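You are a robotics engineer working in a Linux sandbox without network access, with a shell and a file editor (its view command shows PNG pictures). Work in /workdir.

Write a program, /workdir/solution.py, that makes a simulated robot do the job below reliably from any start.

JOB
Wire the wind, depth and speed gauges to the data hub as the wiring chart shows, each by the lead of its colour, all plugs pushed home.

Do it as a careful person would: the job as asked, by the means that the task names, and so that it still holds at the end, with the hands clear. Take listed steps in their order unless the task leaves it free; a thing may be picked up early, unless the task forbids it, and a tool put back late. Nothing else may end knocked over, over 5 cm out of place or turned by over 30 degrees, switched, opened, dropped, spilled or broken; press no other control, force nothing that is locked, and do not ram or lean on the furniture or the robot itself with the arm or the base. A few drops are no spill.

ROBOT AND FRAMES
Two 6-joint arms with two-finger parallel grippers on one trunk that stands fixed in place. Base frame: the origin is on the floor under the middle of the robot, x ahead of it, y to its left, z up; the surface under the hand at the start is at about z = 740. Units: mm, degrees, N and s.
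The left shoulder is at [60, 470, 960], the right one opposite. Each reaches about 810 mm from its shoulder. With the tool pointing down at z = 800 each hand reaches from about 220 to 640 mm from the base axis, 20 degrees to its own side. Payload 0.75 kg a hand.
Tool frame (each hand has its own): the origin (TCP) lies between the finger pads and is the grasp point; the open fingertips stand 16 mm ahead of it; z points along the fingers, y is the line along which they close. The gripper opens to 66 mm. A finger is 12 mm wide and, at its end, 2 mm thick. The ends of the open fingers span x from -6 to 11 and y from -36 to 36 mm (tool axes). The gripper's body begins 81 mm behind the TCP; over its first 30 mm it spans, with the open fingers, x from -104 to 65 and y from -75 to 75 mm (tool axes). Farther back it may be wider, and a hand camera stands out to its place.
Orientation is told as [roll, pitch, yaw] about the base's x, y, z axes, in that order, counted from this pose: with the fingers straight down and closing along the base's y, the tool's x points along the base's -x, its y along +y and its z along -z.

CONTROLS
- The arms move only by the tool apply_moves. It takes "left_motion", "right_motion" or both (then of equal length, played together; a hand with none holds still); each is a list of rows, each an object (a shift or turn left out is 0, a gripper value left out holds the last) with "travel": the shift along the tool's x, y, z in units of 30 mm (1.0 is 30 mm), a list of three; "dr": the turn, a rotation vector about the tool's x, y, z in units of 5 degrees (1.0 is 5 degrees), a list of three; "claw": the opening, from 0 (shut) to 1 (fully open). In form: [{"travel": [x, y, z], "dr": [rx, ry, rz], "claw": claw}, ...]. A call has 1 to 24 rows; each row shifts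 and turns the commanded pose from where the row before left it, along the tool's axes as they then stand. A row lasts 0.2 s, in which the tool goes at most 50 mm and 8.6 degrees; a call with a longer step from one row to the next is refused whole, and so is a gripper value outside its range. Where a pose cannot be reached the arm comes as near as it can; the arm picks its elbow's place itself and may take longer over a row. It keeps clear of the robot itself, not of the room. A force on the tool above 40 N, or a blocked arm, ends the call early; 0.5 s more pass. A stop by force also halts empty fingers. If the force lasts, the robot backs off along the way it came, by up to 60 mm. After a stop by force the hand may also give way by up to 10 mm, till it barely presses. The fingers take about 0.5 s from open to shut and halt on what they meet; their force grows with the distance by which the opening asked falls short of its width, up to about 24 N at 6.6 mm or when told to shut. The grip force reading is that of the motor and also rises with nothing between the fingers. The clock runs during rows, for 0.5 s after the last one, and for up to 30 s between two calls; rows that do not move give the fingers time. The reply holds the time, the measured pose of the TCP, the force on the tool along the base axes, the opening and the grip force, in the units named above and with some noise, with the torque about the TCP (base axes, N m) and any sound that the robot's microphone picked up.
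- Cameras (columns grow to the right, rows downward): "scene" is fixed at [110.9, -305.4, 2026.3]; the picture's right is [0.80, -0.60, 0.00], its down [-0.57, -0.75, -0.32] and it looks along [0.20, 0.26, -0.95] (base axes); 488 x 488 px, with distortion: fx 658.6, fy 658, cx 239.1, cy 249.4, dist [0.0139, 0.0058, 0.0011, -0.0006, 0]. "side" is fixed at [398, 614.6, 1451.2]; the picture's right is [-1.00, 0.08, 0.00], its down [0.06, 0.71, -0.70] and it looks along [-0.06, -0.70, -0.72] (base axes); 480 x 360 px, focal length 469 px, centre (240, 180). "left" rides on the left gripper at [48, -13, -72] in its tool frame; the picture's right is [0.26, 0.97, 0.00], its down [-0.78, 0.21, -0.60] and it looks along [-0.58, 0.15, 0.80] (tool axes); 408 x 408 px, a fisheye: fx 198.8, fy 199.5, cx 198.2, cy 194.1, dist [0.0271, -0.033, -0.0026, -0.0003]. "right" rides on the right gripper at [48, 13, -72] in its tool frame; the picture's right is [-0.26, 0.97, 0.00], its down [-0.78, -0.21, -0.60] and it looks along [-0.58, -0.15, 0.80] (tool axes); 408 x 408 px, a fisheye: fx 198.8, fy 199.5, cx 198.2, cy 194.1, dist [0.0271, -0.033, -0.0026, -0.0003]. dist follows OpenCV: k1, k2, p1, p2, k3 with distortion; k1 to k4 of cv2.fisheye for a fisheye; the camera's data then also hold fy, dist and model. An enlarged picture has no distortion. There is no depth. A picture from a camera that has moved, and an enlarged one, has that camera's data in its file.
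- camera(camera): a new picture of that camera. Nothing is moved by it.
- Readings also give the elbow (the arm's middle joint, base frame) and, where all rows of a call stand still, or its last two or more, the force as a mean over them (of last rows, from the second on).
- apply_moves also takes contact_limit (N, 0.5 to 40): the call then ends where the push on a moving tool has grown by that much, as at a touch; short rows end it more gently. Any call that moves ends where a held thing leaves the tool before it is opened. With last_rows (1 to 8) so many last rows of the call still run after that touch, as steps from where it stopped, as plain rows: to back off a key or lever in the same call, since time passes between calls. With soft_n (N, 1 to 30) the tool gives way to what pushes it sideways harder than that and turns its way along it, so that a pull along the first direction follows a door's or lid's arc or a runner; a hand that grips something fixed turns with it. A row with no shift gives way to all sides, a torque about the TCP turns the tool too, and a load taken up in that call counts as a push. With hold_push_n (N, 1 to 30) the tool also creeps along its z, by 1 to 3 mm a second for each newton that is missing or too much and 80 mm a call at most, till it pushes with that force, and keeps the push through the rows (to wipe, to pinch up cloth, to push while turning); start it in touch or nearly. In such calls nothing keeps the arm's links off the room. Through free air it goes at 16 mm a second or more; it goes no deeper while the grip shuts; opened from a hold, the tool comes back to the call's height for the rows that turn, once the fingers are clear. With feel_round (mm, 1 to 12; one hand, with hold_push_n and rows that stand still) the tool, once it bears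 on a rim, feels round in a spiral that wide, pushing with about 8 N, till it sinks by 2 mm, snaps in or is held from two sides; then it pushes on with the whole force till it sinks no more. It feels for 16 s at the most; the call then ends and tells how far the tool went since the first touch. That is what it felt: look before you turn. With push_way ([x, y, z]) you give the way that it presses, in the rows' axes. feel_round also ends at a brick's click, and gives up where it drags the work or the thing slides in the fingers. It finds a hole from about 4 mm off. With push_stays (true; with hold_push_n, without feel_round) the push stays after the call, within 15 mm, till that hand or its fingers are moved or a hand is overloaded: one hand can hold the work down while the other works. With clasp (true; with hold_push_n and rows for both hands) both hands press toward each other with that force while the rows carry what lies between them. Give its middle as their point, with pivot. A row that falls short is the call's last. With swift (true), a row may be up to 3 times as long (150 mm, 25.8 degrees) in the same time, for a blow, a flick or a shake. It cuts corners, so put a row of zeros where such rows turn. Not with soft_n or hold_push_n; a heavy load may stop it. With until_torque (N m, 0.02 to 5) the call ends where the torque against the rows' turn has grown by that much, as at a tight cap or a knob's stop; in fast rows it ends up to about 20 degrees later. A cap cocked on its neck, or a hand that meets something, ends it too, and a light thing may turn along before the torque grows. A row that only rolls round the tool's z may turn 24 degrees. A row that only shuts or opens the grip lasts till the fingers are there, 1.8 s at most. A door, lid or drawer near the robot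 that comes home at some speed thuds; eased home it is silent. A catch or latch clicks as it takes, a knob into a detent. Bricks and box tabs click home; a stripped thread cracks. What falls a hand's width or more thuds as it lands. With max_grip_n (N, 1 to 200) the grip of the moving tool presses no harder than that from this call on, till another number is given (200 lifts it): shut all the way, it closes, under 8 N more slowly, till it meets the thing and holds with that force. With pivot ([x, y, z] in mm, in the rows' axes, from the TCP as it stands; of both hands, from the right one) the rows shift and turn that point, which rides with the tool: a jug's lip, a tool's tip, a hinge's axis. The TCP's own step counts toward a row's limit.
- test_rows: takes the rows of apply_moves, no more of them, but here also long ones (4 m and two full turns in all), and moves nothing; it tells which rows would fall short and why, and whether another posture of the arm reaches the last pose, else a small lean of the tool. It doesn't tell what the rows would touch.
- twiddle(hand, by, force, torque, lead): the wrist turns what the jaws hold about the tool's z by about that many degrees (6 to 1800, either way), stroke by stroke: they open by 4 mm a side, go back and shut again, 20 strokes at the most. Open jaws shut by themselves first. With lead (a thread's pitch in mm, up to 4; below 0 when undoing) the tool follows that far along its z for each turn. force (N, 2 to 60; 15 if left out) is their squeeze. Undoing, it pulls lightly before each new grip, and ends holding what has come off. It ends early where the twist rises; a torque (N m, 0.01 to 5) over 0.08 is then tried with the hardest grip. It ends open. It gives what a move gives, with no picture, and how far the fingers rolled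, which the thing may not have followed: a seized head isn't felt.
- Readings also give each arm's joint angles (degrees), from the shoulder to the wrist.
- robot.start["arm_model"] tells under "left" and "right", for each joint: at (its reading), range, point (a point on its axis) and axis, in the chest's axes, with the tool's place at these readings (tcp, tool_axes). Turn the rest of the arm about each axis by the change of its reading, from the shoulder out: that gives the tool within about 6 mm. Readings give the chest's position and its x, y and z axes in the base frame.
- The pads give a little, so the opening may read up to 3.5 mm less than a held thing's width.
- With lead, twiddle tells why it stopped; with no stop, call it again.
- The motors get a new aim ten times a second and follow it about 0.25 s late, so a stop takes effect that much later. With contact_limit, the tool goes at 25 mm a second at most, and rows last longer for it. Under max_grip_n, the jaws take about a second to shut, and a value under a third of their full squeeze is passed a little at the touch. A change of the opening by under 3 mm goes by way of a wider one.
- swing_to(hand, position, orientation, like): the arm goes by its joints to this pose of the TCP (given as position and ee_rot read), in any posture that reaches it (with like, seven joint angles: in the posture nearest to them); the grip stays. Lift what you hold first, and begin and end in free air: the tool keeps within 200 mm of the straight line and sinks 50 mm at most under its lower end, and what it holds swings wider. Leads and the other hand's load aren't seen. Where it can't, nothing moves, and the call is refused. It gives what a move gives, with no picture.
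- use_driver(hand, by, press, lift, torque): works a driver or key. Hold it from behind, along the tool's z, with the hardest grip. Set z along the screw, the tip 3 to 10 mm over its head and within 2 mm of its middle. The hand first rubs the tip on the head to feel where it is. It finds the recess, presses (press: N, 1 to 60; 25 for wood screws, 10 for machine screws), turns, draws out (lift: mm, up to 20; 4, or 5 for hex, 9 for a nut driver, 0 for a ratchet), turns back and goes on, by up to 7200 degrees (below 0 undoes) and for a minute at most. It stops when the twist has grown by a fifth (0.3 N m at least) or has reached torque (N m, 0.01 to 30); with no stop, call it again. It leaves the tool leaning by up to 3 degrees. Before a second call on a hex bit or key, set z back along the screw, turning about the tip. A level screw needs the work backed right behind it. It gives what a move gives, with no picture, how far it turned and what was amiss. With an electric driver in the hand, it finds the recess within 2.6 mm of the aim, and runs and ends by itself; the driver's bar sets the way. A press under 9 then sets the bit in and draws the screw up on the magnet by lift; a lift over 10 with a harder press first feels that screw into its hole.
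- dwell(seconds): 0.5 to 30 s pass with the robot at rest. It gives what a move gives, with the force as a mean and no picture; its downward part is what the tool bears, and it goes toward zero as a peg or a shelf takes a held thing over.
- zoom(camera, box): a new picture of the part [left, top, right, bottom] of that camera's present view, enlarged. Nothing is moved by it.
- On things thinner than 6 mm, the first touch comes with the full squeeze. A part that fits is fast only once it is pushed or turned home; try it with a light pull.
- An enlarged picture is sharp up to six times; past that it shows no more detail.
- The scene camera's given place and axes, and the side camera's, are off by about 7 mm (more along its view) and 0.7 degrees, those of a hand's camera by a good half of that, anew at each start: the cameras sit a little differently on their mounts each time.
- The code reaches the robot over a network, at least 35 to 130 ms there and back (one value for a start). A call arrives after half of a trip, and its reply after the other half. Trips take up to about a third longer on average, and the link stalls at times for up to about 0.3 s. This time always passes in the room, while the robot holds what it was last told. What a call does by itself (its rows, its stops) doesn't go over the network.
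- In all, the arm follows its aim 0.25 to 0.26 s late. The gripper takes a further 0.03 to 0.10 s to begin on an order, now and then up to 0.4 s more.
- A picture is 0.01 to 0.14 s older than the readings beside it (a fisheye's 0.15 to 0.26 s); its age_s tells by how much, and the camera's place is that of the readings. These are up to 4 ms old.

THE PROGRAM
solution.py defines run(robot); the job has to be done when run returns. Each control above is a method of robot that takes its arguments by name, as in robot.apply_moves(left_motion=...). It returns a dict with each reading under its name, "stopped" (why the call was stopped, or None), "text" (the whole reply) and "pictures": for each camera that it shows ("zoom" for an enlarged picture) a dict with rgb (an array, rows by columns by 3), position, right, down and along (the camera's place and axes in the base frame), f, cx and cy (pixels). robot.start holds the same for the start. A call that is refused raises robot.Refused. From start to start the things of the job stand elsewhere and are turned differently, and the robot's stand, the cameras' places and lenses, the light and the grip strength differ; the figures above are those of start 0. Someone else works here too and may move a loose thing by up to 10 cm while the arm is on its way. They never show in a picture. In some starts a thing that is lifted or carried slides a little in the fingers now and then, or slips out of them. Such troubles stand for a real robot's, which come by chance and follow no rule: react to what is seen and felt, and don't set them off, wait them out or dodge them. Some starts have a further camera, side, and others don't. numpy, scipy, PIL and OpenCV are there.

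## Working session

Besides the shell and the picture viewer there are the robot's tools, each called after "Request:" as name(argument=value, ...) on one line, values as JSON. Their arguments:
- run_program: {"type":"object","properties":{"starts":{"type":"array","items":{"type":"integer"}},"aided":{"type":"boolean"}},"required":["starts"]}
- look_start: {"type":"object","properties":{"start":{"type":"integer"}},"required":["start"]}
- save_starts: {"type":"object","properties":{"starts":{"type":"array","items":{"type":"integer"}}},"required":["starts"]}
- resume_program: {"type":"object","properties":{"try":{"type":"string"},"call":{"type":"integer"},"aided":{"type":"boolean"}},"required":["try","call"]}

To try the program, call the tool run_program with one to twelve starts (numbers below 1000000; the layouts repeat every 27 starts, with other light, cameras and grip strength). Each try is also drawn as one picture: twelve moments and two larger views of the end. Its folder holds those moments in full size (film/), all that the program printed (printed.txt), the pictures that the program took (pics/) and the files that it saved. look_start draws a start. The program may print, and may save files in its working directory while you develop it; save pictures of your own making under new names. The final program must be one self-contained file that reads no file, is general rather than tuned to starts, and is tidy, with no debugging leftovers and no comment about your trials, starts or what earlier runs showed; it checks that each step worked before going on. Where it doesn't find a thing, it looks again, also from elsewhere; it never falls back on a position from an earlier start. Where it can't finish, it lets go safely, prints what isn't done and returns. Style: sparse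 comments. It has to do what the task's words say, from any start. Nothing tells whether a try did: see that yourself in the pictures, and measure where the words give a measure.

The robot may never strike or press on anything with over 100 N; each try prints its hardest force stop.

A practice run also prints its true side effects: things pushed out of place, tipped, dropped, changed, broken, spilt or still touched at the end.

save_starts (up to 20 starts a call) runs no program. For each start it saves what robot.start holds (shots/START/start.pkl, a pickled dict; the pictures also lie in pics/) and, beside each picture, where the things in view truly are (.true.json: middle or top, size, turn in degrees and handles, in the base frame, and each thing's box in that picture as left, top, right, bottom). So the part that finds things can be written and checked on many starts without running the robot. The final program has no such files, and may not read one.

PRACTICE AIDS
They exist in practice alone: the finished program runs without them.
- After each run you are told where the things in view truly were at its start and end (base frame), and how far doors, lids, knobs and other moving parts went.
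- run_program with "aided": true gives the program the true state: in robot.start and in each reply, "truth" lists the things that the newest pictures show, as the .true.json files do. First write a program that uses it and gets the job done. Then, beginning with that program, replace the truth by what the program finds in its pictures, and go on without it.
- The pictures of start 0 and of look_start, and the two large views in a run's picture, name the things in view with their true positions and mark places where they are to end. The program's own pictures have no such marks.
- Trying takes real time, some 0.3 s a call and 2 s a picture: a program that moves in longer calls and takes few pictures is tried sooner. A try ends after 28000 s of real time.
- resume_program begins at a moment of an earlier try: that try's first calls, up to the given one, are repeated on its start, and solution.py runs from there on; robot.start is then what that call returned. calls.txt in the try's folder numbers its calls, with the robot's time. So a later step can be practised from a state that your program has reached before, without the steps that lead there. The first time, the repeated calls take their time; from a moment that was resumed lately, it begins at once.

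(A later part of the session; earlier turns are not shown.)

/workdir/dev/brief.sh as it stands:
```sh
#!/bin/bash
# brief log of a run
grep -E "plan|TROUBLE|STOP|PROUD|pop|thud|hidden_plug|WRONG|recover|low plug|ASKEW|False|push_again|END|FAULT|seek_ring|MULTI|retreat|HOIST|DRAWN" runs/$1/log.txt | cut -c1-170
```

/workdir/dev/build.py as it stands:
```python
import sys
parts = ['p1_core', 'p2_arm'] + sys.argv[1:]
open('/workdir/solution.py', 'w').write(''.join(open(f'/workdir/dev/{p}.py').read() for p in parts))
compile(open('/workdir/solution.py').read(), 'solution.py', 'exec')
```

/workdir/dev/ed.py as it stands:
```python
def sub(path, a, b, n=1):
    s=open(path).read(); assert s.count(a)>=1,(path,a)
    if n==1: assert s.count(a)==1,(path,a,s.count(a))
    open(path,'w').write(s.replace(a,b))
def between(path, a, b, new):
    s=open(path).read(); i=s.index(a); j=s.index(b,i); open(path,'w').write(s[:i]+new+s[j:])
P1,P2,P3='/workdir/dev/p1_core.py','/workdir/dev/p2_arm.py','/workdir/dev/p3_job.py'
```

View /workdir/runs/039_start1025/film.png

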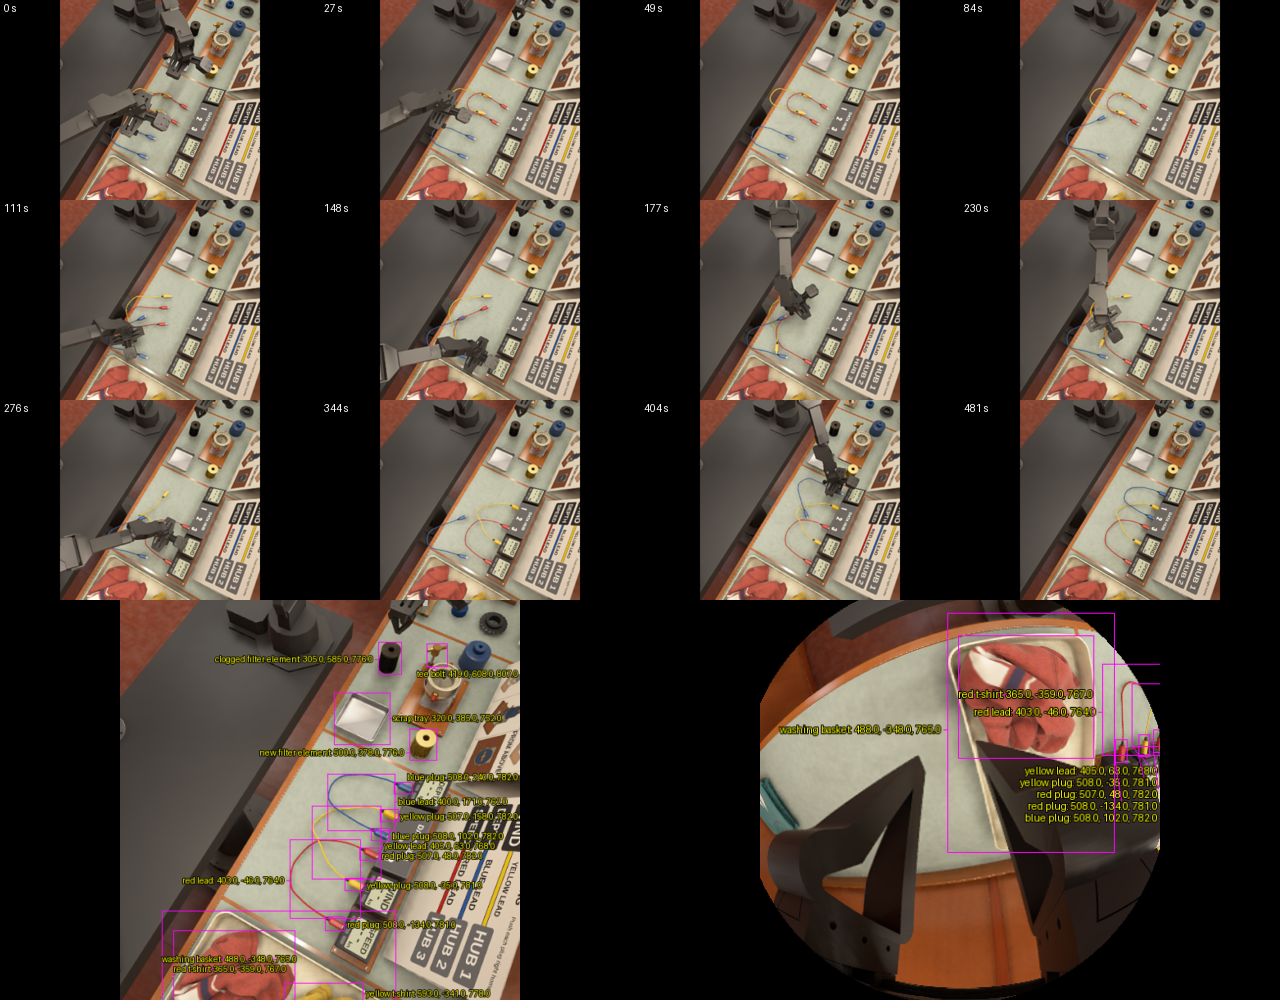

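View /workdir/runs/039_start1026/film.png

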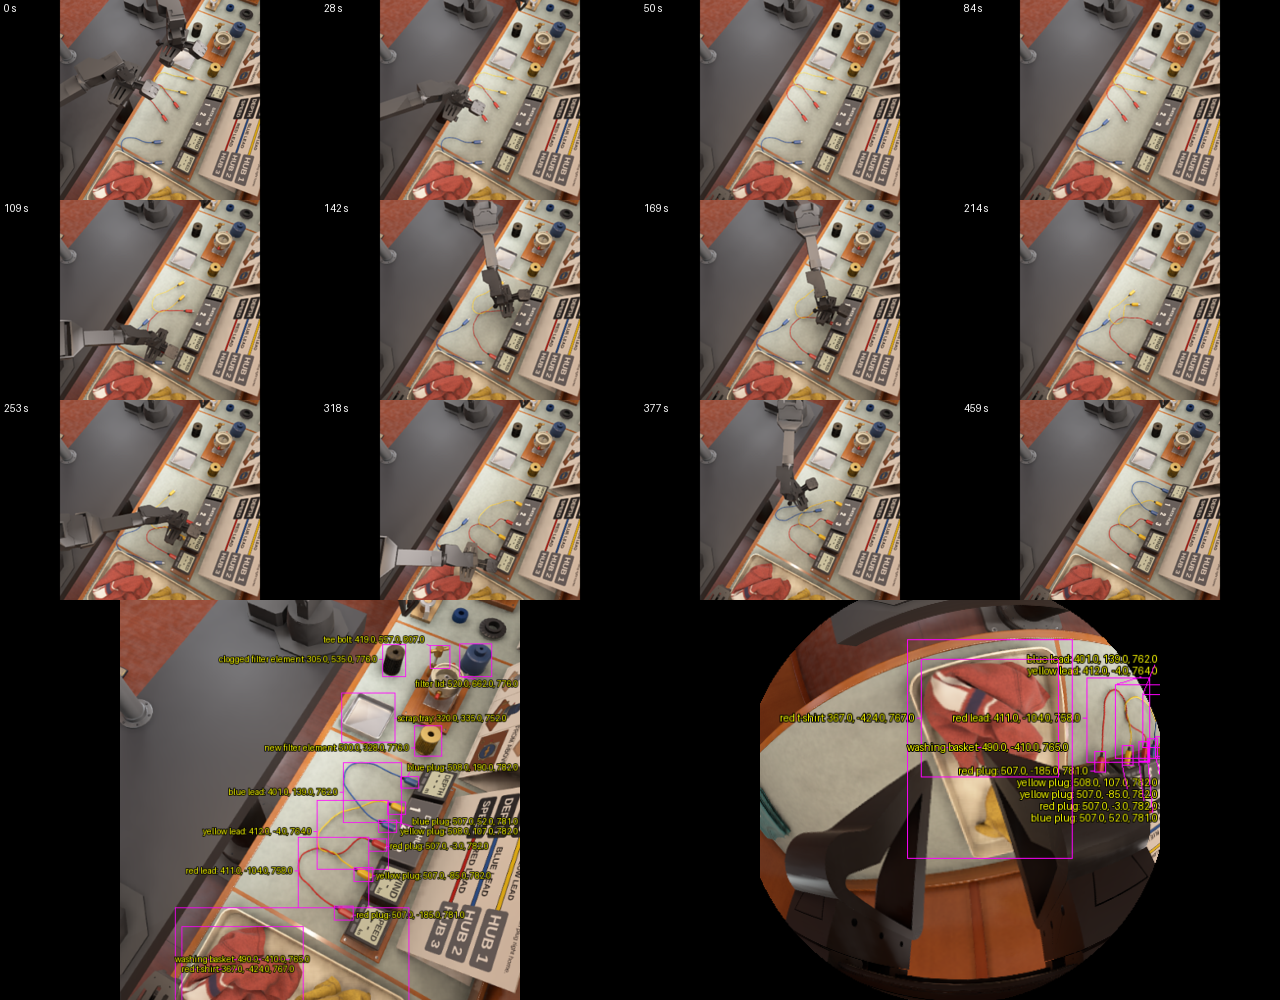

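```bash
cd /workdir && sed -n 1,330p dev/p1_core.py
```

```text
"""Wires the wind, depth and speed gauges to the data hub as the wiring chart shows.

Lengths are in mm and angles in degrees; a pose is a 4 x 4 matrix. The world frame is the base
frame as the scene camera sees it. Each hand ties its readings to it by looking at the sockets.
"""
from collections import namedtuple
from contextlib import suppress
from itertools import permutations, product

import cv2
import numpy as np
from scipy.ndimage import gaussian_filter1d, map_coordinates
from scipy.spatial.transform import Rotation

TABLE_Z = 740.0
LEFT = np.array([0.0, 1.0, 0.0])
UP = np.array([0.0, 0.0, 1.0])
TOOL_DOWN = np.diag([-1.0, 1.0, -1.0])
FINGERTIP = np.array([4.0, 0.0, 15.5])
FULL_OPENING = 66.0
APPROACH_OPENING = 28.0
TRUNK_CLEARANCE = 240.0
SIGHT_SPREAD = (3, 3, 3, 1, 1, 1)
JOINT_PLAY = np.array([0.11, 0.72, 0.26, 0.0, 0.15, 0.0])
JOINT_GRAIN = 0.03
JOINT_STIFFNESS = np.array([36.0, 80.0, 70.0, 27.0, 40.0, 15.0])

# Panel frame: origin in the hub's middle socket, x into the socket, z up.
SOCKET_HEIGHT = 42.0
HUB_SOCKETS = (55.0, 0.0, -55.0)
GAUGE_SOCKETS = (137.5, -137.5, -237.5)
SOCKETS = HUB_SOCKETS + GAUGE_SOCKETS
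RING_OUTER, RING_INNER = 9.85, 6.44
DISPLAY_MIDDLE = np.array([43.0, 0.0, 50.0])
DISPLAYS = DISPLAY_MIDDLE + np.outer(GAUGE_SOCKETS, LEFT)
DISPLAY_UP = np.array([0.893, 0.0, 0.450])
DISPLAY_HALF = (35.3, 27.1)
CHART_FOOT = np.array([107.0, 0.0, -SOCKET_HEIGHT])
CHART_UP = np.array([0.5, 0.0, 0.866])
COLOURS = ("red", "yellow", "blue")

# Plug frame: origin in the middle of the body's front face, x along the pin.
PIN_LENGTH = 10.0
PLUG_MIDDLE = np.array([-17.0, 0.0, 0.0])
PLUG_HALF = 8.0
BODY_PROFILE = ((0.0, 7.9, 4.0), (-30.4, 8.0, 4.0), (-34.8, 4.95, 3.2))
SLEEVE_PROFILE = ((-34.8, 4.2, 2.0), (-45.0, 2.95, 2.0))
SLEEVE_END = np.array([-45.0, 0.0, 0.0])
PLUG_FACETS = 20
CABLE_LENGTH = 360.0
CABLE_HALF = 2.0
CABLE_STEP = 5.0


class Trouble(Exception):
    """A step didn't work and has to be tried anew."""


# ---------------------------------------------------------------- geometry

def turn(vector):
    return Rotation.from_rotvec(vector, degrees=True).as_matrix()


def euler(angles):
    return Rotation.from_euler("xyz", angles, degrees=True).as_matrix()


def turn_vector(matrix):
    return Rotation.from_matrix(matrix).as_rotvec(degrees=True)


def pose(position=(0, 0, 0), rotation=np.eye(3)):
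    result = np.eye(4)
    result[:3, :3], result[:3, 3] = rotation, position
    return result


def level_pose(position, heading):
    return pose(position, turn([0, 0, heading]))


def heading_of(frame):
    return np.degrees(np.arctan2(frame[1, 0], frame[0, 0]))


def dip_of(frame):
    return -np.degrees(np.arcsin(frame[2, 0]))


def wrap(angle):
    return (angle + 180) % 360 - 180


def inv(frame):
    return np.linalg.inv(frame)


def apply(frame, points):
    return np.asarray(points, float) @ frame[:3, :3].T + frame[:3, 3]


def raised(frame, height):
    return pose(height * UP) @ frame


def unit(vectors):
    return vectors / (np.linalg.norm(vectors, axis=-1, keepdims=True) + 1e-12)


class View:
    """A picture with its camera."""

    def __init__(self, data, correction=np.eye(4)):
        self.rgb = np.asarray(data["rgb"])
        axes = Rotation.from_matrix(np.array([data["right"], data["down"], data["along"]], float).T)
        self.frame = correction @ pose(data["position"], axes.as_matrix())
        self.focal = np.array([data["f"], data.get("fy", data["f"])], float)
        self.centre = np.array([data["cx"], data["cy"]], float) - 0.5
        self.dist = np.array(data.get("dist", np.zeros(5)), float)
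        self.fisheye = data.get("model") == "fisheye"

    @property
    def eye(self):
        return self.frame[:3, 3]

    def project(self, points):
        x, y, z = np.moveaxis((np.asarray(points, float) - self.eye) @ self.frame[:3, :3], -1, 0)
        k = self.dist
        if self.fisheye:
            radius = np.hypot(x, y) + 1e-9
            angle = np.minimum(np.arctan2(radius, z), 1.5)
            scale = angle * np.polyval([k[3], k[2], k[1], k[0], 1], angle ** 2) / radius
            u, v = x * scale, y * scale
        else:
            x, y = x / np.maximum(z, 1e-3), y / np.maximum(z, 1e-3)
            r2 = np.minimum(x * x + y * y, 4.0)
            scale = np.polyval([k[4], k[1], k[0], 1], r2)
            u = x * scale + 2 * k[2] * x * y + k[3] * (r2 + 2 * x * x)
            v = y * scale + 2 * k[3] * x * y + k[2] * (r2 + 2 * y * y)
        return np.stack([u, v], -1) * self.focal + self.centre

    def ray(self, pixels):
        """The directions of pixels of a fisheye's or an enlarged picture."""
        flat = (pixels - self.centre) / self.focal
        if self.fisheye:
            flat = cv2.fisheye.undistortPoints(flat.reshape(-1, 1, 2), np.eye(3), self.dist).reshape(flat.shape)
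        return unit(np.insert(flat, 2, 1, axis=-1) @ self.frame[:3, :3].T)

    def inside(self, pixels, margin=1.0):
        size = np.array(self.rgb.shape[1::-1])
        return np.all((pixels >= margin) & (pixels <= size - 1 - margin), axis=-1)

    def box(self, points):
        """The square part of this picture that holds the points."""
        pixels = self.project(points)
        size = np.array(self.rgb.shape[1::-1])
        low, high = np.clip(pixels.min(0), 0, size), np.clip(pixels.max(0), 0, size)
        side = np.clip((high - low).max(), size.min() / 6, size.min())
        corner = np.clip((low + high - side) / 2, 0, size - side)
        return [int(v) for v in np.concatenate([corner, corner + side])]

    def sample(self, points):
        """The colours seen at a grid of points, and which of the points are in the picture."""
        pixels = self.project(points)
        grid = np.clip(pixels, -9, 9999).astype(np.float32)
        return cv2.remap(self.rgb, grid, None, cv2.INTER_LINEAR), self.inside(pixels)


def plane_grid(origin, first, second, shape):
    rows, columns = np.indices(shape)
    return origin + rows[..., None] * np.asarray(first) + columns[..., None] * np.asarray(second)


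def cube(middle, half):
    return np.asarray(middle) + (np.indices((2, 2, 2)).reshape(3, -1).T * 2 - 1) * half


# ---------------------------------------------------------------- fitting shapes to edges

def find_edges(signal, pixels, normals, reach, least_step):
    """The steepest rise of the signal along each normal, within reach (pixels)."""
    steps = np.linspace(-1, 1, 33)
    lines = pixels[:, None] + normals[:, None] * (reach[:, None] * steps)[..., None]
    values = map_coordinates(signal, [lines[..., 1], lines[..., 0]], order=1, mode="nearest")
    slope = gaussian_filter1d(values, 1.6, axis=1, order=1)
    best = (slope * (1 - 0.3 * steps ** 2))[:, 1:-1].argmax(1) + 1
    row = np.arange(len(pixels))
    before, peak, after = (slope[row, best + k] for k in (-1, 0, 1))
    shift = np.clip(0.5 * (before - after) / (before - 2 * peak + after - 1e-9), -1, 1)
    rise = values[row, np.minimum(best + 8, 32)] - values[row, np.maximum(best - 8, 0)]
    good = (rise > least_step) & (best > 1) & (best < 31)
    return pixels + normals * ((best + shift - 16) / 16 * reach)[:, None], good


def fit_shape(frame, pivot, spread, pictures, outline, reaches, least_step):
    """Moves a shape until its outline lies on the pictures' edges.

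    pivot is the frame in which the correction is reckoned, and spread its expected size (shifts,
    then turns). pictures holds pairs of a view and its signal. outline(view, frame) gives points
    of the shape and, in the picture, the normals toward their bright side. Returns the new frame
    and, for each picture, the points and whether they lie on an edge.
    """
    spread = np.asarray(spread, float)
    local = inv(pivot) @ frame

    def moved(x):
        return pivot @ pose(x[:3] * spread[:3], turn(x[3:] * spread[3:])) @ local

    def misses(x):
        now = moved(x)
        return np.concatenate([((view.project(apply(now, points)) - found) * normals).sum(1) / noise
                               for view, points, normals, found, _, noise in edges])

    x = np.zeros(6)
    for reach in reaches:
        edges = []
        for view, signal in pictures:
            points, normals = outline(view, moved(x))
            places = apply(moved(x), points)
            pixels = view.project(places)
            scale = view.focal[0] / np.linalg.norm(places - view.eye, axis=1)
            found, good = find_edges(signal, pixels, normals, np.maximum(reach * scale, 2.5), least_step)
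            good &= view.inside(pixels, 3)
            edges.append((view, points, normals, found, good, np.maximum(0.3 * reach * scale, 0.6)))
        usable = np.concatenate([edge[4] for edge in edges])
        for _ in range(4):
            miss = misses(x)
            slopes = np.stack([(misses(x + 1e-3 * e) - miss) / 1e-3 for e in np.eye(6)], 1)
            weighted = slopes.T * (0.5 * usable / (1 + miss ** 2) ** 2)
            x = x - np.linalg.solve(weighted @ slopes + np.eye(6), weighted @ miss + x)
    hits = usable & (np.abs(misses(x)) < 1.3)
    parts = np.split(hits, np.cumsum([len(edge[1]) for edge in edges])[:-1])
    return moved(x), [(edge[1], part) for edge, part in zip(edges, parts)]


# ---------------------------------------------------------------- the panel

def panel_marks():
    """Points on the edges of the socket rings and the displays, with the way to the bright side."""
    angles = np.linspace(0, 2 * np.pi, 32, endpoint=False)
    radial = np.stack([0 * angles, np.cos(angles), np.sin(angles)], 1)
    along = np.linspace(-0.8, 0.8, 12)[:, None]
    points, ways = [], []
    for y in SOCKETS:
        points += [y * LEFT + RING_OUTER * radial, y * LEFT + RING_INNER * radial]
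        ways += [-radial, radial]
    wide, high = DISPLAY_HALF[0] * LEFT, DISPLAY_HALF[1] * DISPLAY_UP
    for y in GAUGE_SOCKETS:
        for out, side in ((wide, high), (-wide, high), (high, wide), (-high, wide)):
            points.append(DISPLAY_MIDDLE + y * LEFT + out + along * side)
            ways.append(np.tile(-unit(out), (len(along), 1)))
    points, ways = np.vstack(points), np.vstack(ways)
    faces = np.where(points[:, :1] > 1, np.cross(DISPLAY_UP, LEFT), [1.0, 0.0, 0.0])
    return points, ways, np.cross(faces, ways)


def panel_outline(view, frame):
    points, ways, tangents = panel_marks()
    pixels = view.project(apply(frame, points))
    normals = unit(view.project(apply(frame, points + 0.1 * tangents)) - pixels)[:, ::-1] * [1, -1]
    across = view.project(apply(frame, points + 0.1 * ways)) - pixels
    return points, normals * np.sign((normals * across).sum(1))[:, None]


def display_outline(view, frame):
    points, normals = panel_outline(view, frame)
    return points[points[:, 0] > 1], normals[points[:, 0] > 1]


def paleness(rgb):
    return cv2.GaussianBlur(rgb.min(2).astype(np.float32), (0, 0), 0.6)


def ring_shares(marks):
    """For each socket, the largest share of its ring's edge that one picture confirmed."""
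    return {y: max(hits[np.linalg.norm(points - [0, y, 0], axis=1) < 11].mean() for points, hits in marks)
            for y in SOCKETS}


def display_template(sight, plane, cell):
    """How a display shows on a plane through its middle: bright, in a dark frame."""
    spots = plane_grid([-30 * cell, -30 * cell, 0], [cell, 0, 0], [0, cell, 0], (61, 61)) @ plane[:3, :3].T
    normal = np.cross(DISPLAY_UP, LEFT)
    spots -= np.multiply.outer(spots @ normal / (sight @ normal), sight)
    beyond = np.maximum(np.abs(spots @ LEFT) - DISPLAY_HALF[0], np.abs(spots @ DISPLAY_UP) - DISPLAY_HALF[1])
    inside, around = beyond < -1, (beyond > 1) & (beyond < 5.5)
    return inside / inside.sum() - around / around.sum()


def spot_panel(view, near, half, lean=0.0):
    """The rough pose of the panel, sought in a rectangle that leans so far: three displays in a row."""
    cell, best = 2.0, (20, None)
    plane = pose(DISPLAY_MIDDLE, turn(-lean * LEFT))
    templates = [display_template(middle - apply(inv(near), view.eye), plane, cell) for middle in DISPLAYS]
    spots = plane_grid([-half[0] - 60, -half[1] - 300, 0], [cell, 0, 0], [0, cell, 0], np.add(half, (60, 300)))
    for heading in np.arange(-16, 17, 2.0):
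        frame = near @ plane @ level_pose([0, 0, 0], heading)
        colours, seen = view.sample(apply(frame, spots))
        each = [np.roll(cv2.filter2D(colours[..., 1], cv2.CV_32F, template) * seen, -round(y / cell), 1)
                for y, template in zip(GAUGE_SOCKETS, templates)]
        loose = [cv2.dilate(likeness, np.ones((3, 7))) for likeness in each]
        score = np.mean([*loose, np.min(loose, 0), np.mean(each, 0)], 0)[30:-30, 150:-150]
        if score.max() > best[0]:
            shift = spots[30:-30, 150:-150][np.unravel_index(score.argmax(), score.shape)]
            best = (score.max(), frame @ pose(shift) @ inv(plane))
    return best[1]


def fit_displays(views, rough, pivot, spread):
    """The panel's pose from the displays' edges, and the share of them that bears it out."""
    pictures = [(view, paleness(view.rgb)) for view in views]
    panel, marks = fit_shape(rough, pivot, spread, pictures, display_outline, (8, 6, 4, 3), 25)
    return panel, np.any([hits for _, hits in marks], 0).mean()


def spot_rings(view, panel):
    """Where rings show on the panel's front plane, as (y, z) in the panel's frame."""
    cell = 0.7
    grid = plane_grid([0, -320, -55], [0, 0, cell], [0, cell, 0], (158, 770))
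    colours, seen = view.sample(apply(panel, grid))
    picture = np.log(paleness(colours) + 25)
    radius = np.hypot(*(np.indices((39, 39)) - 19)) * cell
    score = np.full(picture.shape, -1.0, np.float32)
    for scale in (0.82, 0.9, 1.0, 1.1, 1.2):
        ring = (radius > RING_INNER * scale) & (radius < RING_OUTER * scale)
        template = cv2.GaussianBlur(ring.astype(np.float32), (0, 0), 1.2)
        match = cv2.matchTemplate(picture, template, cv2.TM_CCOEFF_NORMED)
        score[19:-19, 19:-19] = np.maximum(score[19:-19, 19:-19], match)
    peaks = (score == cv2.dilate(score, np.ones((21, 21)))) & (score > 0.5) & seen
```

```bash
cd /workdir && sed -n 330,610p dev/p1_core.py
```

```text
    peaks = (score == cv2.dilate(score, np.ones((21, 21)))) & (score > 0.5) & seen
    return grid[peaks][:, 1:]


def match_rings(view, panel):
    """The panel's rough pose in a hand's picture, from the spacing of the rings in it."""
    spots, sockets = spot_rings(view, panel), np.array(SOCKETS)
    eye = apply(inv(panel), view.eye)
    seen = unit(np.insert(spots, 0, 0, axis=1) - eye)
    spread = np.array([15, 15, 10, 4, 4, 4.0])
    pivot = pose(view.eye, panel[:3, :3])

    def sight_lines(x):
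        places = np.outer(sockets, LEFT) - eye
        return unit(places @ turn(x[3:] * spread[3:]).T + x[:3] * spread[:3])

    best = (np.inf, None)
    for spot in range(len(spots)):
        for socket in np.flatnonzero(np.abs(sockets - spots[spot, 0]) < 60):
            x, pairs = np.zeros(6), np.array([[socket], [spot]])
            for gate in (0.07, 0.04, 0.02, 0.012):
                for _ in range(2):
                    lines = sight_lines(x)[pairs[0]]
                    miss = (lines - seen[pairs[1]]).ravel() / 0.004
                    slopes = np.stack([(sight_lines(x + 1e-3 * e)[pairs[0]] - lines).ravel() / 4e-6
                                       for e in np.eye(6)], 1)
                    x = x - np.linalg.solve(slopes.T @ slopes + np.eye(6), slopes.T @ miss + x)
                gaps = np.linalg.norm(sight_lines(x)[:, None] - seen, axis=2)
                near = np.flatnonzero(gaps.min(1) < gate)
                pairs = np.array([near, gaps.argmin(1)[near]])
            cost = x @ x - 10 * len(near)
            if len(near) >= 3 and cost < best[0]:
                best = (cost, pivot @ pose(x[:3] * spread[:3], turn(x[3:] * spread[3:])) @ inv(pivot) @ panel)
    return best[1]


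# ---------------------------------------------------------------- plugs

def solid(profile):
    angles = np.arange(PLUG_FACETS) * 2 * np.pi / PLUG_FACETS
    circle = np.stack([np.cos(angles), np.sin(angles)], 1).round(9)
    return np.vstack([np.insert(half * np.sign(circle) * np.abs(circle) ** (2 / squareness), 0, x, axis=1)
                      for x, half, squareness in profile])


BODY, SLEEVE = solid(BODY_PROFILE), solid(SLEEVE_PROFILE)


def tint(rgb, colour):
    """How strongly each pixel shows a lead's colour."""
    red, green, blue = np.moveaxis(rgb.astype(np.float32), -1, 0)
    return {"red": red - (green + blue) / 2, "yellow": (red + green) / 2 - blue, "blue": blue - red}[colour]


def colour_masks(balanced):
    """The pixels of each lead's colour, in a picture whose pale ground is 1 in all channels."""
    hue, saturation, value = np.moveaxis(cv2.cvtColor(np.float32(balanced), cv2.COLOR_RGB2HSV), -1, 0)
    lit = value > 0.22
    glaring = (value > 0.95) & (saturation > 0.25) & (np.abs(hue - 62) < 11)
    return {"red": lit & (saturation > 0.42) & (np.abs(wrap(hue - 355)) < 17),
            "yellow": lit & (saturation > 0.33) & (np.abs(hue - 46) < 15) | glaring,
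            "blue": lit & (saturation > 0.30) & (np.abs(hue - 222) < 22)}


def plug_outline(view, frame):
    """The body's outline, and the black sleeve's where the body lies behind it."""
    hulls = []
    for corners in (BODY, SLEEVE):
        pixels = view.project(apply(frame, corners)).astype(np.float32)
        order = cv2.convexHull(pixels, returnPoints=False)[:, 0]
        hulls.append((corners[order], pixels[order]))
    millimetre = view.focal[0] / np.linalg.norm(frame[:3, 3] - view.eye)
    from_behind = apply(inv(frame), view.eye)[0] < SLEEVE[0, 0]
    points, normals = [], []
    for (corners, pixels), (_, other), sign in zip(hulls, hulls[::-1], (1, -1)):
        for a, b, start, end in zip(corners, np.roll(corners, -1, 0), pixels, np.roll(pixels, -1, 0)):
            normal = unit(end - start)[::-1] * [1, -1]
            normal *= sign * np.sign((pixels.mean(0) - start) @ normal)
            count = round(np.linalg.norm(end - start) / millimetre / 0.6)
            for t in (np.arange(count) + 0.5) / max(count, 1):
                depth = cv2.pointPolygonTest(other, tuple(map(float, start + t * (end - start))), True)
                shown = sign > 0 or (from_behind and max(a[0], b[0]) > SLEEVE[0, 0] - 1)
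                if shown and -sign * depth > 0.8 * millimetre:
                    points.append(a + t * (b - a))
                    normals.append(normal)
    return np.array(points), np.array(normals)


def fit_plug(view, colour, frame, spread, reaches):
    """A plug's pose in an enlarged picture, and the share of its outline that bears it out."""
    signal = cv2.GaussianBlur(tint(view.rgb, colour), (0, 0), 0.8)
    pivot = frame @ pose([-20, 0, 0])
    frame, marks = fit_shape(frame, pivot, spread, [(view, signal)], plug_outline, reaches, 10)
    return frame, marks[0][1].mean()


def fit_askew_plug(view, colour, frame, spread, twists):
    """Like fit_plug, for a plug that may be rolled, tipped and turned by one of the twists; the roll is left out."""
    reaches, pivot = (6, 4, 2, 1, 1), frame @ pose(PLUG_MIDDLE)
    plug, share = fit_plug(view, colour, frame, spread, reaches)
    needed = share + 0.12
    for twist in twists:
        if needed < 1:
            start = pivot @ pose(rotation=euler(twist)) @ pose(-PLUG_MIDDLE)
            other, other_share = fit_plug(view, colour, start, np.maximum(spread, [0, 0, 0, 8, 6, 0]), reaches)
            if other_share > needed:
                plug, share, needed = other, other_share, other_share + 0.02
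    roll = np.degrees(np.arctan2(plug[:3, 2] @ frame[:3, 1], plug[:3, 1] @ frame[:3, 1]))
    return plug @ pose(rotation=turn([roll, 0, 0])), share


def white_of(colours):
    """The colour of the pale ground among the colours."""
    paler = colours.min(1) >= np.percentile(colours.min(1), 55)
    return np.median(colours[paler], 0) + 1


class TopView:
    """A level rectangle of the counter as the views show it, seen from straight above."""
    CELL = 1.25
    COUNTER_CAST = np.array([1.0, 0.98, 1.06])

    def __init__(self, views, frame, half):
        self.views, self.frame, self.half = views, frame, half
        shape = tuple(int(2 * h / self.CELL) for h in half)
        self.grid = apply(frame, plane_grid([-half[0], -half[1], 0], [self.CELL, 0, 0], [0, self.CELL, 0], shape))
        self.eyes = np.array([view.eye for view in views])
        pictures, seen = map(np.array, zip(*(view.sample(self.grid) for view in views)))
        if not seen.any(axis=(1, 2)).all():
            raise Trouble("the counter isn't in the picture")
        self.source = np.argmax([unit(self.grid - view.eye) @ view.frame[:3, 2] for view in views] + seen, 0)
        self.whites = [white_of(picture[part]) * self.COUNTER_CAST for picture, part in zip(pictures, seen)]
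        self.rgb = np.choose(self.source[..., None], [picture / white for picture, white in zip(pictures, self.whites)])
        self.masks = colour_masks(self.rgb)
        self.dark = np.float32(np.clip(2.2 - 4.0 * self.rgb.max(2), 0, 1) * seen.any(0))

    def cells(self, points):
        return np.round((points - self.grid[0, 0]) @ self.frame[:3, :2] / self.CELL).astype(np.int32)

    def at(self, picture, points):
        """A picture's values at points of the rectangle."""
        return picture[tuple(np.moveaxis(np.clip(self.cells(points), 0, np.array(picture.shape[:2]) - 1), -1, 0))]

    def beneath(self, point):
        """Where a point above the rectangle shows in it."""
        eye = self.eyes[self.at(self.source, point)]
        return eye + (point - eye) * (self.frame[2, 3] - eye[2]) / (point[2] - eye[2])

    def others(self, colour):
        return np.any([mask for name, mask in self.masks.items() if name != colour], 0)

    def front_edge(self):
        """Where the counter ends toward the robot, along the rectangle's x."""
        rows = np.median(self.rgb[:, self.rgb.shape[1] // 5:-self.rgb.shape[1] // 5], 1) * self.COUNTER_CAST
        foreign = (rows.max(1) > 1.25 * rows.min(1)) | (rows.mean(1) < 0.5)
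        last = np.flatnonzero(np.append(True, foreign[:len(foreign) // 2]))[-1]
        return (last - len(rows) / 2) * self.CELL

    def follow(self, colour, plug):
        """Poses along a plug's cable, as far as it shows, each heading back toward the plug."""
        own = cv2.GaussianBlur(np.float32(self.masks[colour]), (0, 0), 1.0)
        shown = own + 0.3 * self.others(colour)
        ahead = np.outer([-3, -6, -9, -12, -16], [1, 0, 0])
        bends = np.arange(-48, 49, 6)
        here = level_pose(self.beneath(apply(plug, SLEEVE_END)), heading_of(plug))
        path = []
        while len(path) * CABLE_STEP < CABLE_LENGTH:
            options = [here @ level_pose([0, 0, 0], bend) for bend in bends]
            scores = [self.at(shown, apply(option, ahead)).mean() for option in options] - 0.002 * np.abs(bends)
            if scores.max() < 0.08:
                break
            here = options[scores.argmax()] @ pose([-CABLE_STEP, 0, 0])
            path.append(here)
        while path and self.at(own, path[-1][:3, 3]) < 0.2:
            path.pop()
        return path

    def stamp(self, corners, heading, eye):
        """The outline of a part of a plug, as an eye sees it in its share of the rectangle."""
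        share = self.grid[::8, ::8][self.source[::8, ::8] == eye]
        sight = (share.mean(0) - self.eyes[eye]) @ self.frame[:3, :3]
        points = (corners - PLUG_MIDDLE) @ turn([0, 0, heading]).T
        flat = (points[:, :2] - points[:, 2:] * sight[:2] / sight[2])[:, ::-1] / self.CELL + 32
        picture = np.zeros((65, 65), np.uint8)
        cv2.fillConvexPoly(picture, cv2.convexHull((flat * 16).astype(np.int32)), 1, shift=4)
        return np.float32(picture)

    def likeness(self, mask, heading, eye):
        """How much each place looks like a plug with this heading: body, black sleeve and cable."""
        sleeve, body, cable = (self.stamp(corners, heading, eye) for corners in
                               (SLEEVE * [1, 0.7, 0.7], BODY, cube([-51, 0, -1], [3, 1, 1])))
        rim = cv2.dilate(body, np.ones((9, 9))) - cv2.dilate(body, np.ones((3, 3)))
        body = np.float32(body > sleeve)
        shape = cv2.filter2D(mask, -1, body / body.sum() - rim / rim.sum(), borderType=cv2.BORDER_REPLICATE)
        tail = cv2.filter2D(self.dark * (1 - mask), -1, sleeve / sleeve.sum())
        lead = cv2.filter2D(cv2.dilate(mask, np.ones((5, 5))), -1, cable / cable.sum())
        return shape * (0.6 + 0.25 * tail + 0.15 * lead) * (self.source == eye)

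    def plugs(self, colour):
        """Plugs of a colour as (score, pose), the best first."""
        mask = np.float32(self.masks[colour])
        headings = np.arange(0, 360, 7.5)
        scores = [sum(self.likeness(mask, heading, eye) for eye in np.unique(self.source[::8, ::8]))
                  for heading in headings]
        best, way = np.max(scores, 0), np.argmax(scores, 0)
        found = []
        while best.max() > 0.35 and len(found) < 8:
            at = np.unravel_index(best.argmax(), best.shape)
            plug = level_pose(self.grid[at], heading_of(self.frame) + headings[way[at]]) @ pose(-PLUG_MIDDLE)
            found.append((float(best[at]), plug))
            offset = np.abs(apply(inv(plug), self.grid) - PLUG_MIDDLE)
            best[(offset[..., 0] < 30) & (offset[..., 1] < 13)] = 0
        return found


# ---------------------------------------------------------------- the chart

def patch(view, frame, half, cell=0.5):
    """The brightness of a rectangle in a frame's x-y plane."""
    shape = (round(2 * half[1] / cell), round(2 * half[0] / cell))
    colours, _ = view.sample(apply(frame, plane_grid([-half[0], half[1], 0], [0, -cell, 0], [cell, 0, 0], shape)))
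    return np.float32(colours[..., 1])


def sheet(middle, right, up):
    """The frame of a flat label."""
    normal = unit(np.cross(right, up))
    return pose(middle, np.stack([right, np.cross(normal, right), normal], 1))


def chart_lines(view, panel):
    """For each colour, the frames of the left and the right end of its line on the chart."""
    grid = apply(panel, plane_grid(CHART_FOOT + 330 * CHART_UP + 300 * LEFT, -CHART_UP, -LEFT, (290, 700)))
    colours, _ = view.sample(grid)
    lines = {}
    for colour, mask in colour_masks((colours / white_of(colours[60:230, 280:420].reshape(-1, 3))) ** 1.5).items():
        bar = cv2.blur(np.float32(mask), (101, 7))
        bar -= np.maximum(np.roll(bar, 17, 0), np.roll(bar, -17, 0))
        parts = cv2.connectedComponents(cv2.dilate(np.uint8(mask), np.ones((3, 7))))[1]
        line = grid[mask & (parts == parts.flat[(bar * mask).argmax()])]
        if bar.max() < 0.5 or not 120 < np.ptp(line[:, 1]) < 190:
            raise Trouble(f"the {colour} line on the chart isn't to be seen")
        middle = line.mean(0)
        right = np.linalg.svd(line - middle, full_matrices=False)[2][0]
        right *= -np.sign(right[1])
        ends = np.percentile((line - middle) @ right, [0.5, 99.5])
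        lines[colour] = [sheet(middle + end * right, right, panel[:3, :3] @ CHART_UP) for end in ends]
    return lines


def word_match(word, label, widths, heights):
    """How well a word, enlarged by one of these factors each way, shows in a label."""
    return max(cv2.matchTemplate(label, cv2.resize(word, None, fx=width, fy=height), cv2.TM_CCOEFF_NORMED).max()
               for width in widths for height in heights)


def read_wiring(view, panel):
    """Which colour each socket takes, by likening the chart's labels to the writing over the sockets."""
    matches = {}
    for colour, (start, end) in chart_lines(view, panel).items():
        name = patch(view, start @ pose([-54, 0, 0]), (58, 24))
        number = patch(view, end @ pose([91, 0, 0]), (19, 24))
        for y in SOCKETS:
            top = panel @ sheet(DISPLAY_MIDDLE + y * LEFT, -LEFT, DISPLAY_UP)
            if y in GAUGE_SOCKETS:
                title = -patch(view, top @ pose([0, 17, 0]), (32, 8.5))
                matches[y, colour] = word_match(title, name, np.arange(1.35, 1.65, 0.04), (1.4, 1.55, 1.7))
            else:
                digit = patch(view, top @ pose([0, -23, 0]), (10, 17))
                matches[y, colour] = word_match(digit, number, (1.0, 1.15, 1.3), (0.85, 0.95, 1.05))
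    wiring = {}
    for sockets in (GAUGE_SOCKETS, HUB_SOCKETS):
        readings = sorted((np.mean([matches[pair] for pair in zip(sockets, order)]), order)
                          for order in permutations(COLOURS))
        (second, _), (best, order) = readings[-2:]
        if best < 0.5 or best - second < 0.04:
            raise Trouble("the chart's labels aren't clear")
        wiring.update(zip(sockets, order))
    return wiring
```

```bash
cd /workdir && ls runs | tail -20 | head -8; bash dev/brief.sh 037_start1012 | head -60; grep take_stock runs/037_start1012/log.txt | cut -c1-220 | head -30; cat dev/resume.py; cat dev/faults.py
```

```text
036_start1018
036_start1019
036_start1020
036_start1021
036_start1022
036_start1023
037_start1012
038_start1012
[ 80  231] plan blue (-221,150 h45) -> 137.5: left pitch 25 cost 20 open 22 roll 0
[ 93  265] sight ring 0.77 tip [-44.8   4.2  -8.2] apex [-16.   -0.3  -5.4] pitch 25.0 shift [ 12.7 -12.2  -2.7] tilt [ 2.9 -1.8 -2.6] MULTI first 0.12 n 3
[156  349] hidden_plug blue ['(-334,86 h-162)']
[156  349] plan blue (-334,86 h-162) -> 0.0: left pitch 0 CABLE51 cost 36 open 16 RELAY to (-205,222 h-133)
[166  389]    STOP stopped in row 20 (left hand): the force on the tool passed its limit at 44 N (the readings are from after the stop); the commanded pose is now the mea
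[166  389] put_down TROUBLE the left hand was stopped: stopped in row 20 (left hand): the force on the tool passed its limit at 44 N (the readings are from after the stop
[167  390]    STOP stopped in row 5 (left hand): the force on the tool passed its limit at 54 N (the readings are from after the stop); the commanded pose is now the meas
[167  390] recover TROUBLE the left hand was stopped: stopped in row 5 (left hand): the force on the tool passed its limit at 54 N (the readings are from after the stop);
[217  456] hidden_plug blue ['(-333,176 h-180)']
[217  456] plan blue (-333,176 h-180) -> 0.0: left pitch 15 CABLE41 cost 35 open 16 RELAY to (-199,189 h-175)
[220  482] locate_cable TROUBLE the blue cable isn't where it was
[220  482] pick TROUBLE the blue cable isn't where it was
[223  486] recover 
[271  550] hidden_plug blue ['(-333,176 h-180)']
[271  550] plan blue (-333,176 h-180) -> 0.0: left pitch 0 flip CABLE91 cost 41 open 16 RELAY to (-149,193 h-175)
[273  570] locate_cable TROUBLE the blue cable isn't where it was
[273  570] pick TROUBLE the blue cable isn't where it was
[276  574] recover 
[323  632] hidden_plug blue ['(-333,176 h-180)']
[323  632] plan blue (-333,176 h-180) -> 0.0: left pitch 0 flip CABLE141 cost 47 open 16 RELAY to (-100,198 h-175)
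[325  652] locate_cable TROUBLE the blue cable isn't where it was
[325  652] pick TROUBLE the blue cable isn't where it was
[328  656] recover 
[375  714] hidden_plug blue ['(-333,176 h-180)']
[375  714] plan blue (-333,176 h-180) -> 0.0: left pitch 20 flip CABLE251 cost 60 open 16 RELAY to (0,151 h176)
[377  738] locate_cable TROUBLE the blue cable isn't where it was
[377  738] pick TROUBLE the blue cable isn't where it was
[380  742] recover 
[427  799] hidden_plug blue ['(-333,176 h-180)']
[427  799] plan NONE blue (-333,176 h-180) -> 0.0 False 70
[427  799] plan blue (-333,176 h-180) -> 0.0: left pitch 15 CABLE41 cost 35 open 16 RELAY to (-199,189 h-175)
[430  826] locate_cable TROUBLE the blue cable isn't where it was
[430  826] pick TROUBLE the blue cable isn't where it was
[433  830] recover 
[481  894] hidden_plug blue ['(-333,176 h-180)']
[481  894] plan NONE blue (-333,176 h-180) -> 0.0 False 70
[481  894] plan blue (-333,176 h-180) -> 0.0: left pitch 15 CABLE41 cost 35 open 16 RELAY to (-199,189 h-175)
[484  920] locate_cable TROUBLE the blue cable isn't where it was
[484  920] pick TROUBLE the blue cable isn't where it was
[487  924] recover 
[535  988] hidden_plug blue ['(-333,176 h-180)']
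[535  988] plan NONE blue (-333,176 h-180) -> 0.0 False 70
[535  988] plan blue (-333,176 h-180) -> 0.0: left pitch 0 flip CABLE91 cost 41 open 16 RELAY to (-149,193 h-175)
[537 1010] locate_cable TROUBLE the blue cable isn't where it was
[537 1010] pick TROUBLE the blue cable isn't where it was
[540 1013] recover 
[587 1070] hidden_plug blue ['(-333,176 h-180)']
[587 1070] plan NONE blue (-333,176 h-180) -> 0.0 False 70
[587 1070] plan blue (-333,176 h-180) -> 0.0: left pitch 0 flip CABLE91 cost 41 open 16 RELAY to (-149,193 h-175)
[589 1090] locate_cable TROUBLE the blue cable isn't where it was
[589 1090] pick TROUBLE the blue cable isn't where it was
[592 1094] recover 
[639 1150] hidden_plug blue ['(-333,176 h-180)']
[639 1150] plan NONE blue (-333,176 h-180) -> 0.0 False 70
[639 1150] plan blue (-333,176 h-180) -> 0.0: left pitch 0 flip CABLE141 cost 47 open 16 RELAY to (-100,198 h-175)
[641 1168] locate_cable TROUBLE the blue cable isn't where it was
[641 1168] pick TROUBLE the blue cable isn't where it was
[644 1172] recover 
[691 1226] hidden_plug blue ['(-333,176 h-180)']
[691 1226] plan NONE blue (-333,176 h-180) -> 0.0 False 70
[ 36  178] take_stock b:(-221,150 h45) r:(-191,-10 h-22)(-149,-1 h-15) y:(-110,170 h23)(-64,86 h30) gaps {} z1735 1
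[ 58  205] take_stock b:(-222,150 h45) r:(-148,-3 h-22)(-191,-10 h-22) y:(-63,87 h23)(-109,171 h23) gaps {} z1174 1
[ 80  231] take_stock b:(-222,151 h45) r:(-190,-11 h-30)(-148,-3 h-22) y:(-63,87 h23)(-109,171 h15) gaps {} z1209 1
[ 80  231] take_stock b:(-221,150 h45) r:(-191,-10 h-22)(-149,-1 h-15) y:(-110,170 h23)(-64,86 h30) gaps {} z1735 1
[112  294] take_stock r:(-200,-3 h-45)(-166,-4 h-37) y:(-70,185 h15)(-64,86 h30) gaps {137.5: 0.5} z1735 1
[134  322] take_stock r:(-169,-4 h-37)(-199,-2 h-45) y:(-63,87 h23)(-69,185 h15) gaps {137.5: -0.6} z1176 1
[156  349] take_stock r:(-169,-4 h-37)(-198,-4 h-45) y:(-63,87 h23)(-69,185 h8) gaps {137.5: -0.5} z1208 1
[156  349] take_stock r:(-200,-3 h-45)(-166,-4 h-37) y:(-70,185 h15)(-64,86 h30) gaps {137.5: 0.5} z1735 1
[173  400] take_stock r:(-179,-3 h-52)(-222,9 h-22) y:(-70,185 h15)(-62,86 h23) gaps {137.5: 0.7} z1735 1
[195  429] take_stock r:(-221,7 h-22)(-178,-4 h-45) y:(-63,87 h23)(-69,185 h15) gaps {137.5: -0.4} z1174 1
[217  456] take_stock r:(-221,7 h-22)(-179,-4 h-45) y:(-63,87 h23)(-69,185 h8) gaps {137.5: -0.5} z1207 1
[217  456] take_stock r:(-179,-3 h-52)(-222,9 h-22) y:(-70,185 h15)(-62,86 h23) gaps {137.5: 0.7} z1735 1
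[227  495] take_stock r:(-179,-3 h-52)(-222,9 h-22) y:(-70,185 h15)(-62,86 h23) gaps {137.5: 0.7} z1735 1
[249  523] take_stock r:(-221,7 h-22)(-178,-4 h-45) y:(-63,87 h23)(-69,186 h15) gaps {137.5: -0.5} z1173 1
[271  550] take_stock r:(-221,7 h-22)(-178,-4 h-45) y:(-63,87 h23)(-69,185 h8) gaps {137.5: -0.4} z1209 1
[271  550] take_stock r:(-179,-3 h-52)(-222,9 h-22) y:(-70,185 h15)(-62,86 h23) gaps {137.5: 0.7} z1735 1
[279  577] take_stock r:(-179,-3 h-52)(-222,9 h-22) y:(-70,185 h15)(-62,86 h23) gaps {137.5: 0.7} z1735 1
[301  605] take_stock r:(-221,9 h-22)(-178,-4 h-45) y:(-63,87 h23)(-69,185 h15) gaps {137.5: -0.4} z1175 1
[323  632] take_stock r:(-221,7 h-22)(-178,-4 h-45) y:(-63,87 h23)(-69,185 h8) gaps {137.5: -0.4} z1211 1
[323  632] take_stock r:(-179,-3 h-52)(-222,9 h-22) y:(-70,185 h15)(-62,86 h23) gaps {137.5: 0.7} z1735 1
[331  659] take_stock r:(-179,-3 h-52)(-222,9 h-22) y:(-70,185 h15)(-62,86 h23) gaps {137.5: 0.7} z1735 1
[353  687] take_stock r:(-221,9 h-22)(-178,-4 h-45) y:(-63,87 h23)(-69,185 h15) gaps {137.5: -0.3} z1173 1
[375  714] take_stock r:(-221,7 h-22)(-178,-4 h-45) y:(-63,87 h23)(-69,185 h8) gaps {137.5: -0.1} z1208 1
[375  714] take_stock r:(-179,-3 h-52)(-222,9 h-22) y:(-70,185 h15)(-62,86 h23) gaps {137.5: 0.7} z1735 1
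[383  745] take_stock r:(-179,-3 h-52)(-222,9 h-22) y:(-70,185 h15)(-62,86 h23) gaps {137.5: 0.7} z1735 1
[405  773] take_stock r:(-221,9 h-22)(-178,-2 h-45) y:(-63,87 h23)(-69,185 h8) gaps {137.5: -0.2} z1172 1
[427  799] take_stock r:(-221,7 h-22)(-178,-4 h-45) y:(-63,87 h23)(-69,185 h8) gaps {137.5: -0.3} z1211 1
[427  799] take_stock r:(-179,-3 h-52)(-222,9 h-22) y:(-70,185 h15)(-62,86 h23) gaps {137.5: 0.7} z1735 1
[437  839] take_stock r:(-179,-3 h-52)(-222,9 h-22) y:(-70,185 h15)(-62,86 h23) gaps {137.5: 0.7} z1735 1
[459  867] take_stock r:(-221,7 h-22)(-178,-2 h-45) y:(-63,87 h23)(-69,186 h15) gaps {137.5: -0.5} z1175 1


_AM = {'left': {'at': [50.55, 8.33, 0.0, 80.96, -0.08, 91.47, 50.43], 'range': [[-175.0, 175.0], [-104.0, 70.0], [0.0, 0.0], [2.0, 178.0], [-175.0, 175.0], [-105.0, 126.0], [-175.0, 175.0]], 'point': [[60.0, 470.0, -48.0], [60.0, 470.0, 0.0], [60.0, 470.0, 0.0], [125.1, 390.9, 288.2], [252.1, 236.5, 290.7], [315.7, 159.3, 292.0], [314.9, 160.5, 187.2]], 'axis': [[0.0, 0.0, -1.0], [0.7722, 0.6354, 0.0], [0.0, 0.0, 0.0], [0.7722, 0.6354, 0.0], [-0.6354, 0.7721, -0.0125], [0.7722, 0.6354, 0.0014], [0.0073, -0.0111, 0.9999]], 'slides': [False, False, False, False, False, False, False], 'tcp': [314.3, 161.5, 92.2], 'tool_axes': [[-1.0, 0.0012, 0.0065], [0.0013, 0.9999, 0.0111], [-0.0065, 0.0111, -0.9999]]}, 'right': {'at': [54.56, 28.55, 0.0, 60.14, -0.06, 92.25, 54.41], 'range': [[-175.0, 175.0], [-104.0, 70.0], [0.0, 0.0], [2.0, 178.0], [-175.0, 175.0], [-105.0, 126.0], [-175.0, 175.0]], 'point': [[60.0, -470.0, -48.1], [60.0, -470.0, 0.0], [60.0, -470.0, 0.0], [173.5, -310.6, 235.0], [289.4, -147.6, 239.6], [347.4, -66.2, 241.9], [346.5, -67.7, 137.1]], 'axis': [[0.0, 0.0, 1.0], [-0.8147, 0.5798, 0.0], [0.0, 0.0, 0.0], [-0.8147, 0.5798, 0.0], [0.5797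, 0.8145, 0.0228], [-0.8147, 0.5798, -0.001], [-0.0087, -0.0141, -0.9999]], 'slides': [False, False, False, False, False, False, False], 'tcp': [345.7, -69.0, 42.2], 'tool_axes': [[-1.0, -0.0017, 0.008], [-0.0018, 0.9999, -0.0141], [-0.0079, -0.0141, -0.9999]]}}
_CAMS = ['scene', 'right', 'left', 'side']
_run1 = run
def run(robot):
    class R:
        Refused = robot.Refused
        def __getattr__(s, n): return getattr(robot, n)
    r = R()
    start = dict(robot.dwell(seconds=0.5))
    start['pictures'] = {n: robot.camera(camera=n)['pictures'][n] for n in _CAMS}
    start['arm_model'] = robot.start.get('arm_model', _AM)
    print('arm model given', 'arm_model' in robot.start)
    r.start = start
    _run1(r)


# ================================================================ FAULTS
_rng = np.random.default_rng()
_F = {'push': 0, 'line': 0, 'hide': 0, 'rec': 0, 'pick': 0}
_when = dict(zip(('half', 'shift', 'drop'), _rng.permutation(5)[:3] + 1))
_ph0 = Job.push_home
def _ph(j, hand, socket):
    if not _F.get('again'):
        _F['push'] += 1
        if _F['push'] == _when['half']:
            say('FAULT half pushed')
            hand.move(j.aim(socket, 7), step=1.0, rest=3, way=socket[:3, 0], force=3)
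            hand.move(hand.pose, rest=2)
            return True
    return _ph0(j, hand, socket)
Job.push_home = _ph
_pa0 = Job.push_again
def _pa(j, *a):
    _F['again'] = True
    try: return _pa0(j, *a)
    finally: _F['again'] = False
Job.push_again = _pa
_pi0 = Job.plug_in
def _pi(j, hand, y, grip):
    _F['line'] += 1
    if _F['line'] == _when['shift']:
        d = _rng.choice([-1, 1]) * 13
        e = _rng.uniform(-6, 6); say('FAULT shift', d, e); hand.correct(pose([0, d, e]))
    if _F['line'] == _when['drop']:
        say('FAULT drop')
        j.carry(hand, j.socket(y, j.roll_for(hand, grip, y)) @ pose([-STAND_OFF - PIN_LENGTH, 0, 0]))
        hand.grip(24); hand.grip(0)
        _F['rec'] = 1
    return _pi0(j, hand, y, grip)
Job.plug_in = _pi
_rc0 = Job.recover
def _rc(j, hand):
    if _F['rec'] == 1:
        _F['rec'] = 2; say('FAULT recover'); raise Trouble('injected')
    return _rc0(j, hand)
Job.recover = _rc
_lp0 = Job.loose_plugs
def _lp(j, colour):
    if len(j.gaps) == 5 and j.anchors(colour) and _F['hide'] < len(j.misses) + 99 and not _F.get('hidden'):
        say('FAULT hide', colour); return []
    return _lp0(j, colour)
Job.loose_plugs = _lp
_hp0 = Job.hidden_plug
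def _hp(j, c):
    _F['hidden'] = True
    return _hp0(j, c)
Job.hidden_plug = _hp

_trace(Hand, 'retreat', lambda r, h, *a: f"{h.pose[:3, 3]}")
```

```bash
cd /workdir && python3 - <<'E'
import sys; sys.path.insert(0,'dev')
from ed import *
sub(P3,"""            return True
        except Trouble:
            hand.tilt""","""            return True
        except (Trouble, self.robot.Refused):
            hand.tilt""")
E
python3 dev/build.py p3_job && cp solution.py dev/final_a.py && tail -22 solution.py && grep -n -i -E "debug|trial|start [0-9]|run [0-9]|open\(|pickle" solution.py; wc -l solution.py; head -5 runs/037_start1012/calls.txt; wc -l runs/037_start1012/calls.txt
```

```text
        self.order = self.best_order()
        for _ in range(MOST_STEPS):
            if all(map(self.is_home, self.wiring)):
                return
            self.step()
            self.clear_view()
            self.survey()


def run(robot):
    job = Job(robot)
    try:
        job.work()
    except (Trouble, robot.Refused) as trouble:
        print(f"Gave up: {trouble}.")
        with suppress(Trouble):
            job.clear_view()
    if not job.wiring:
        print("Not done: no lead is plugged in.")
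    for y, colour in job.wiring.items():
        if not job.is_home(y):
            print(f"Not done: the {colour} lead isn't home in {'the hub' if y in HUB_SOCKETS else 'its gauge'}.")
1609 solution.py
1 3.4 s apply_moves
2 7.7 s apply_moves
3 7.8 s zoom
4 8.6 s zoom
5 8.7 s zoom
2704 runs/037_start1012/calls.txt
```

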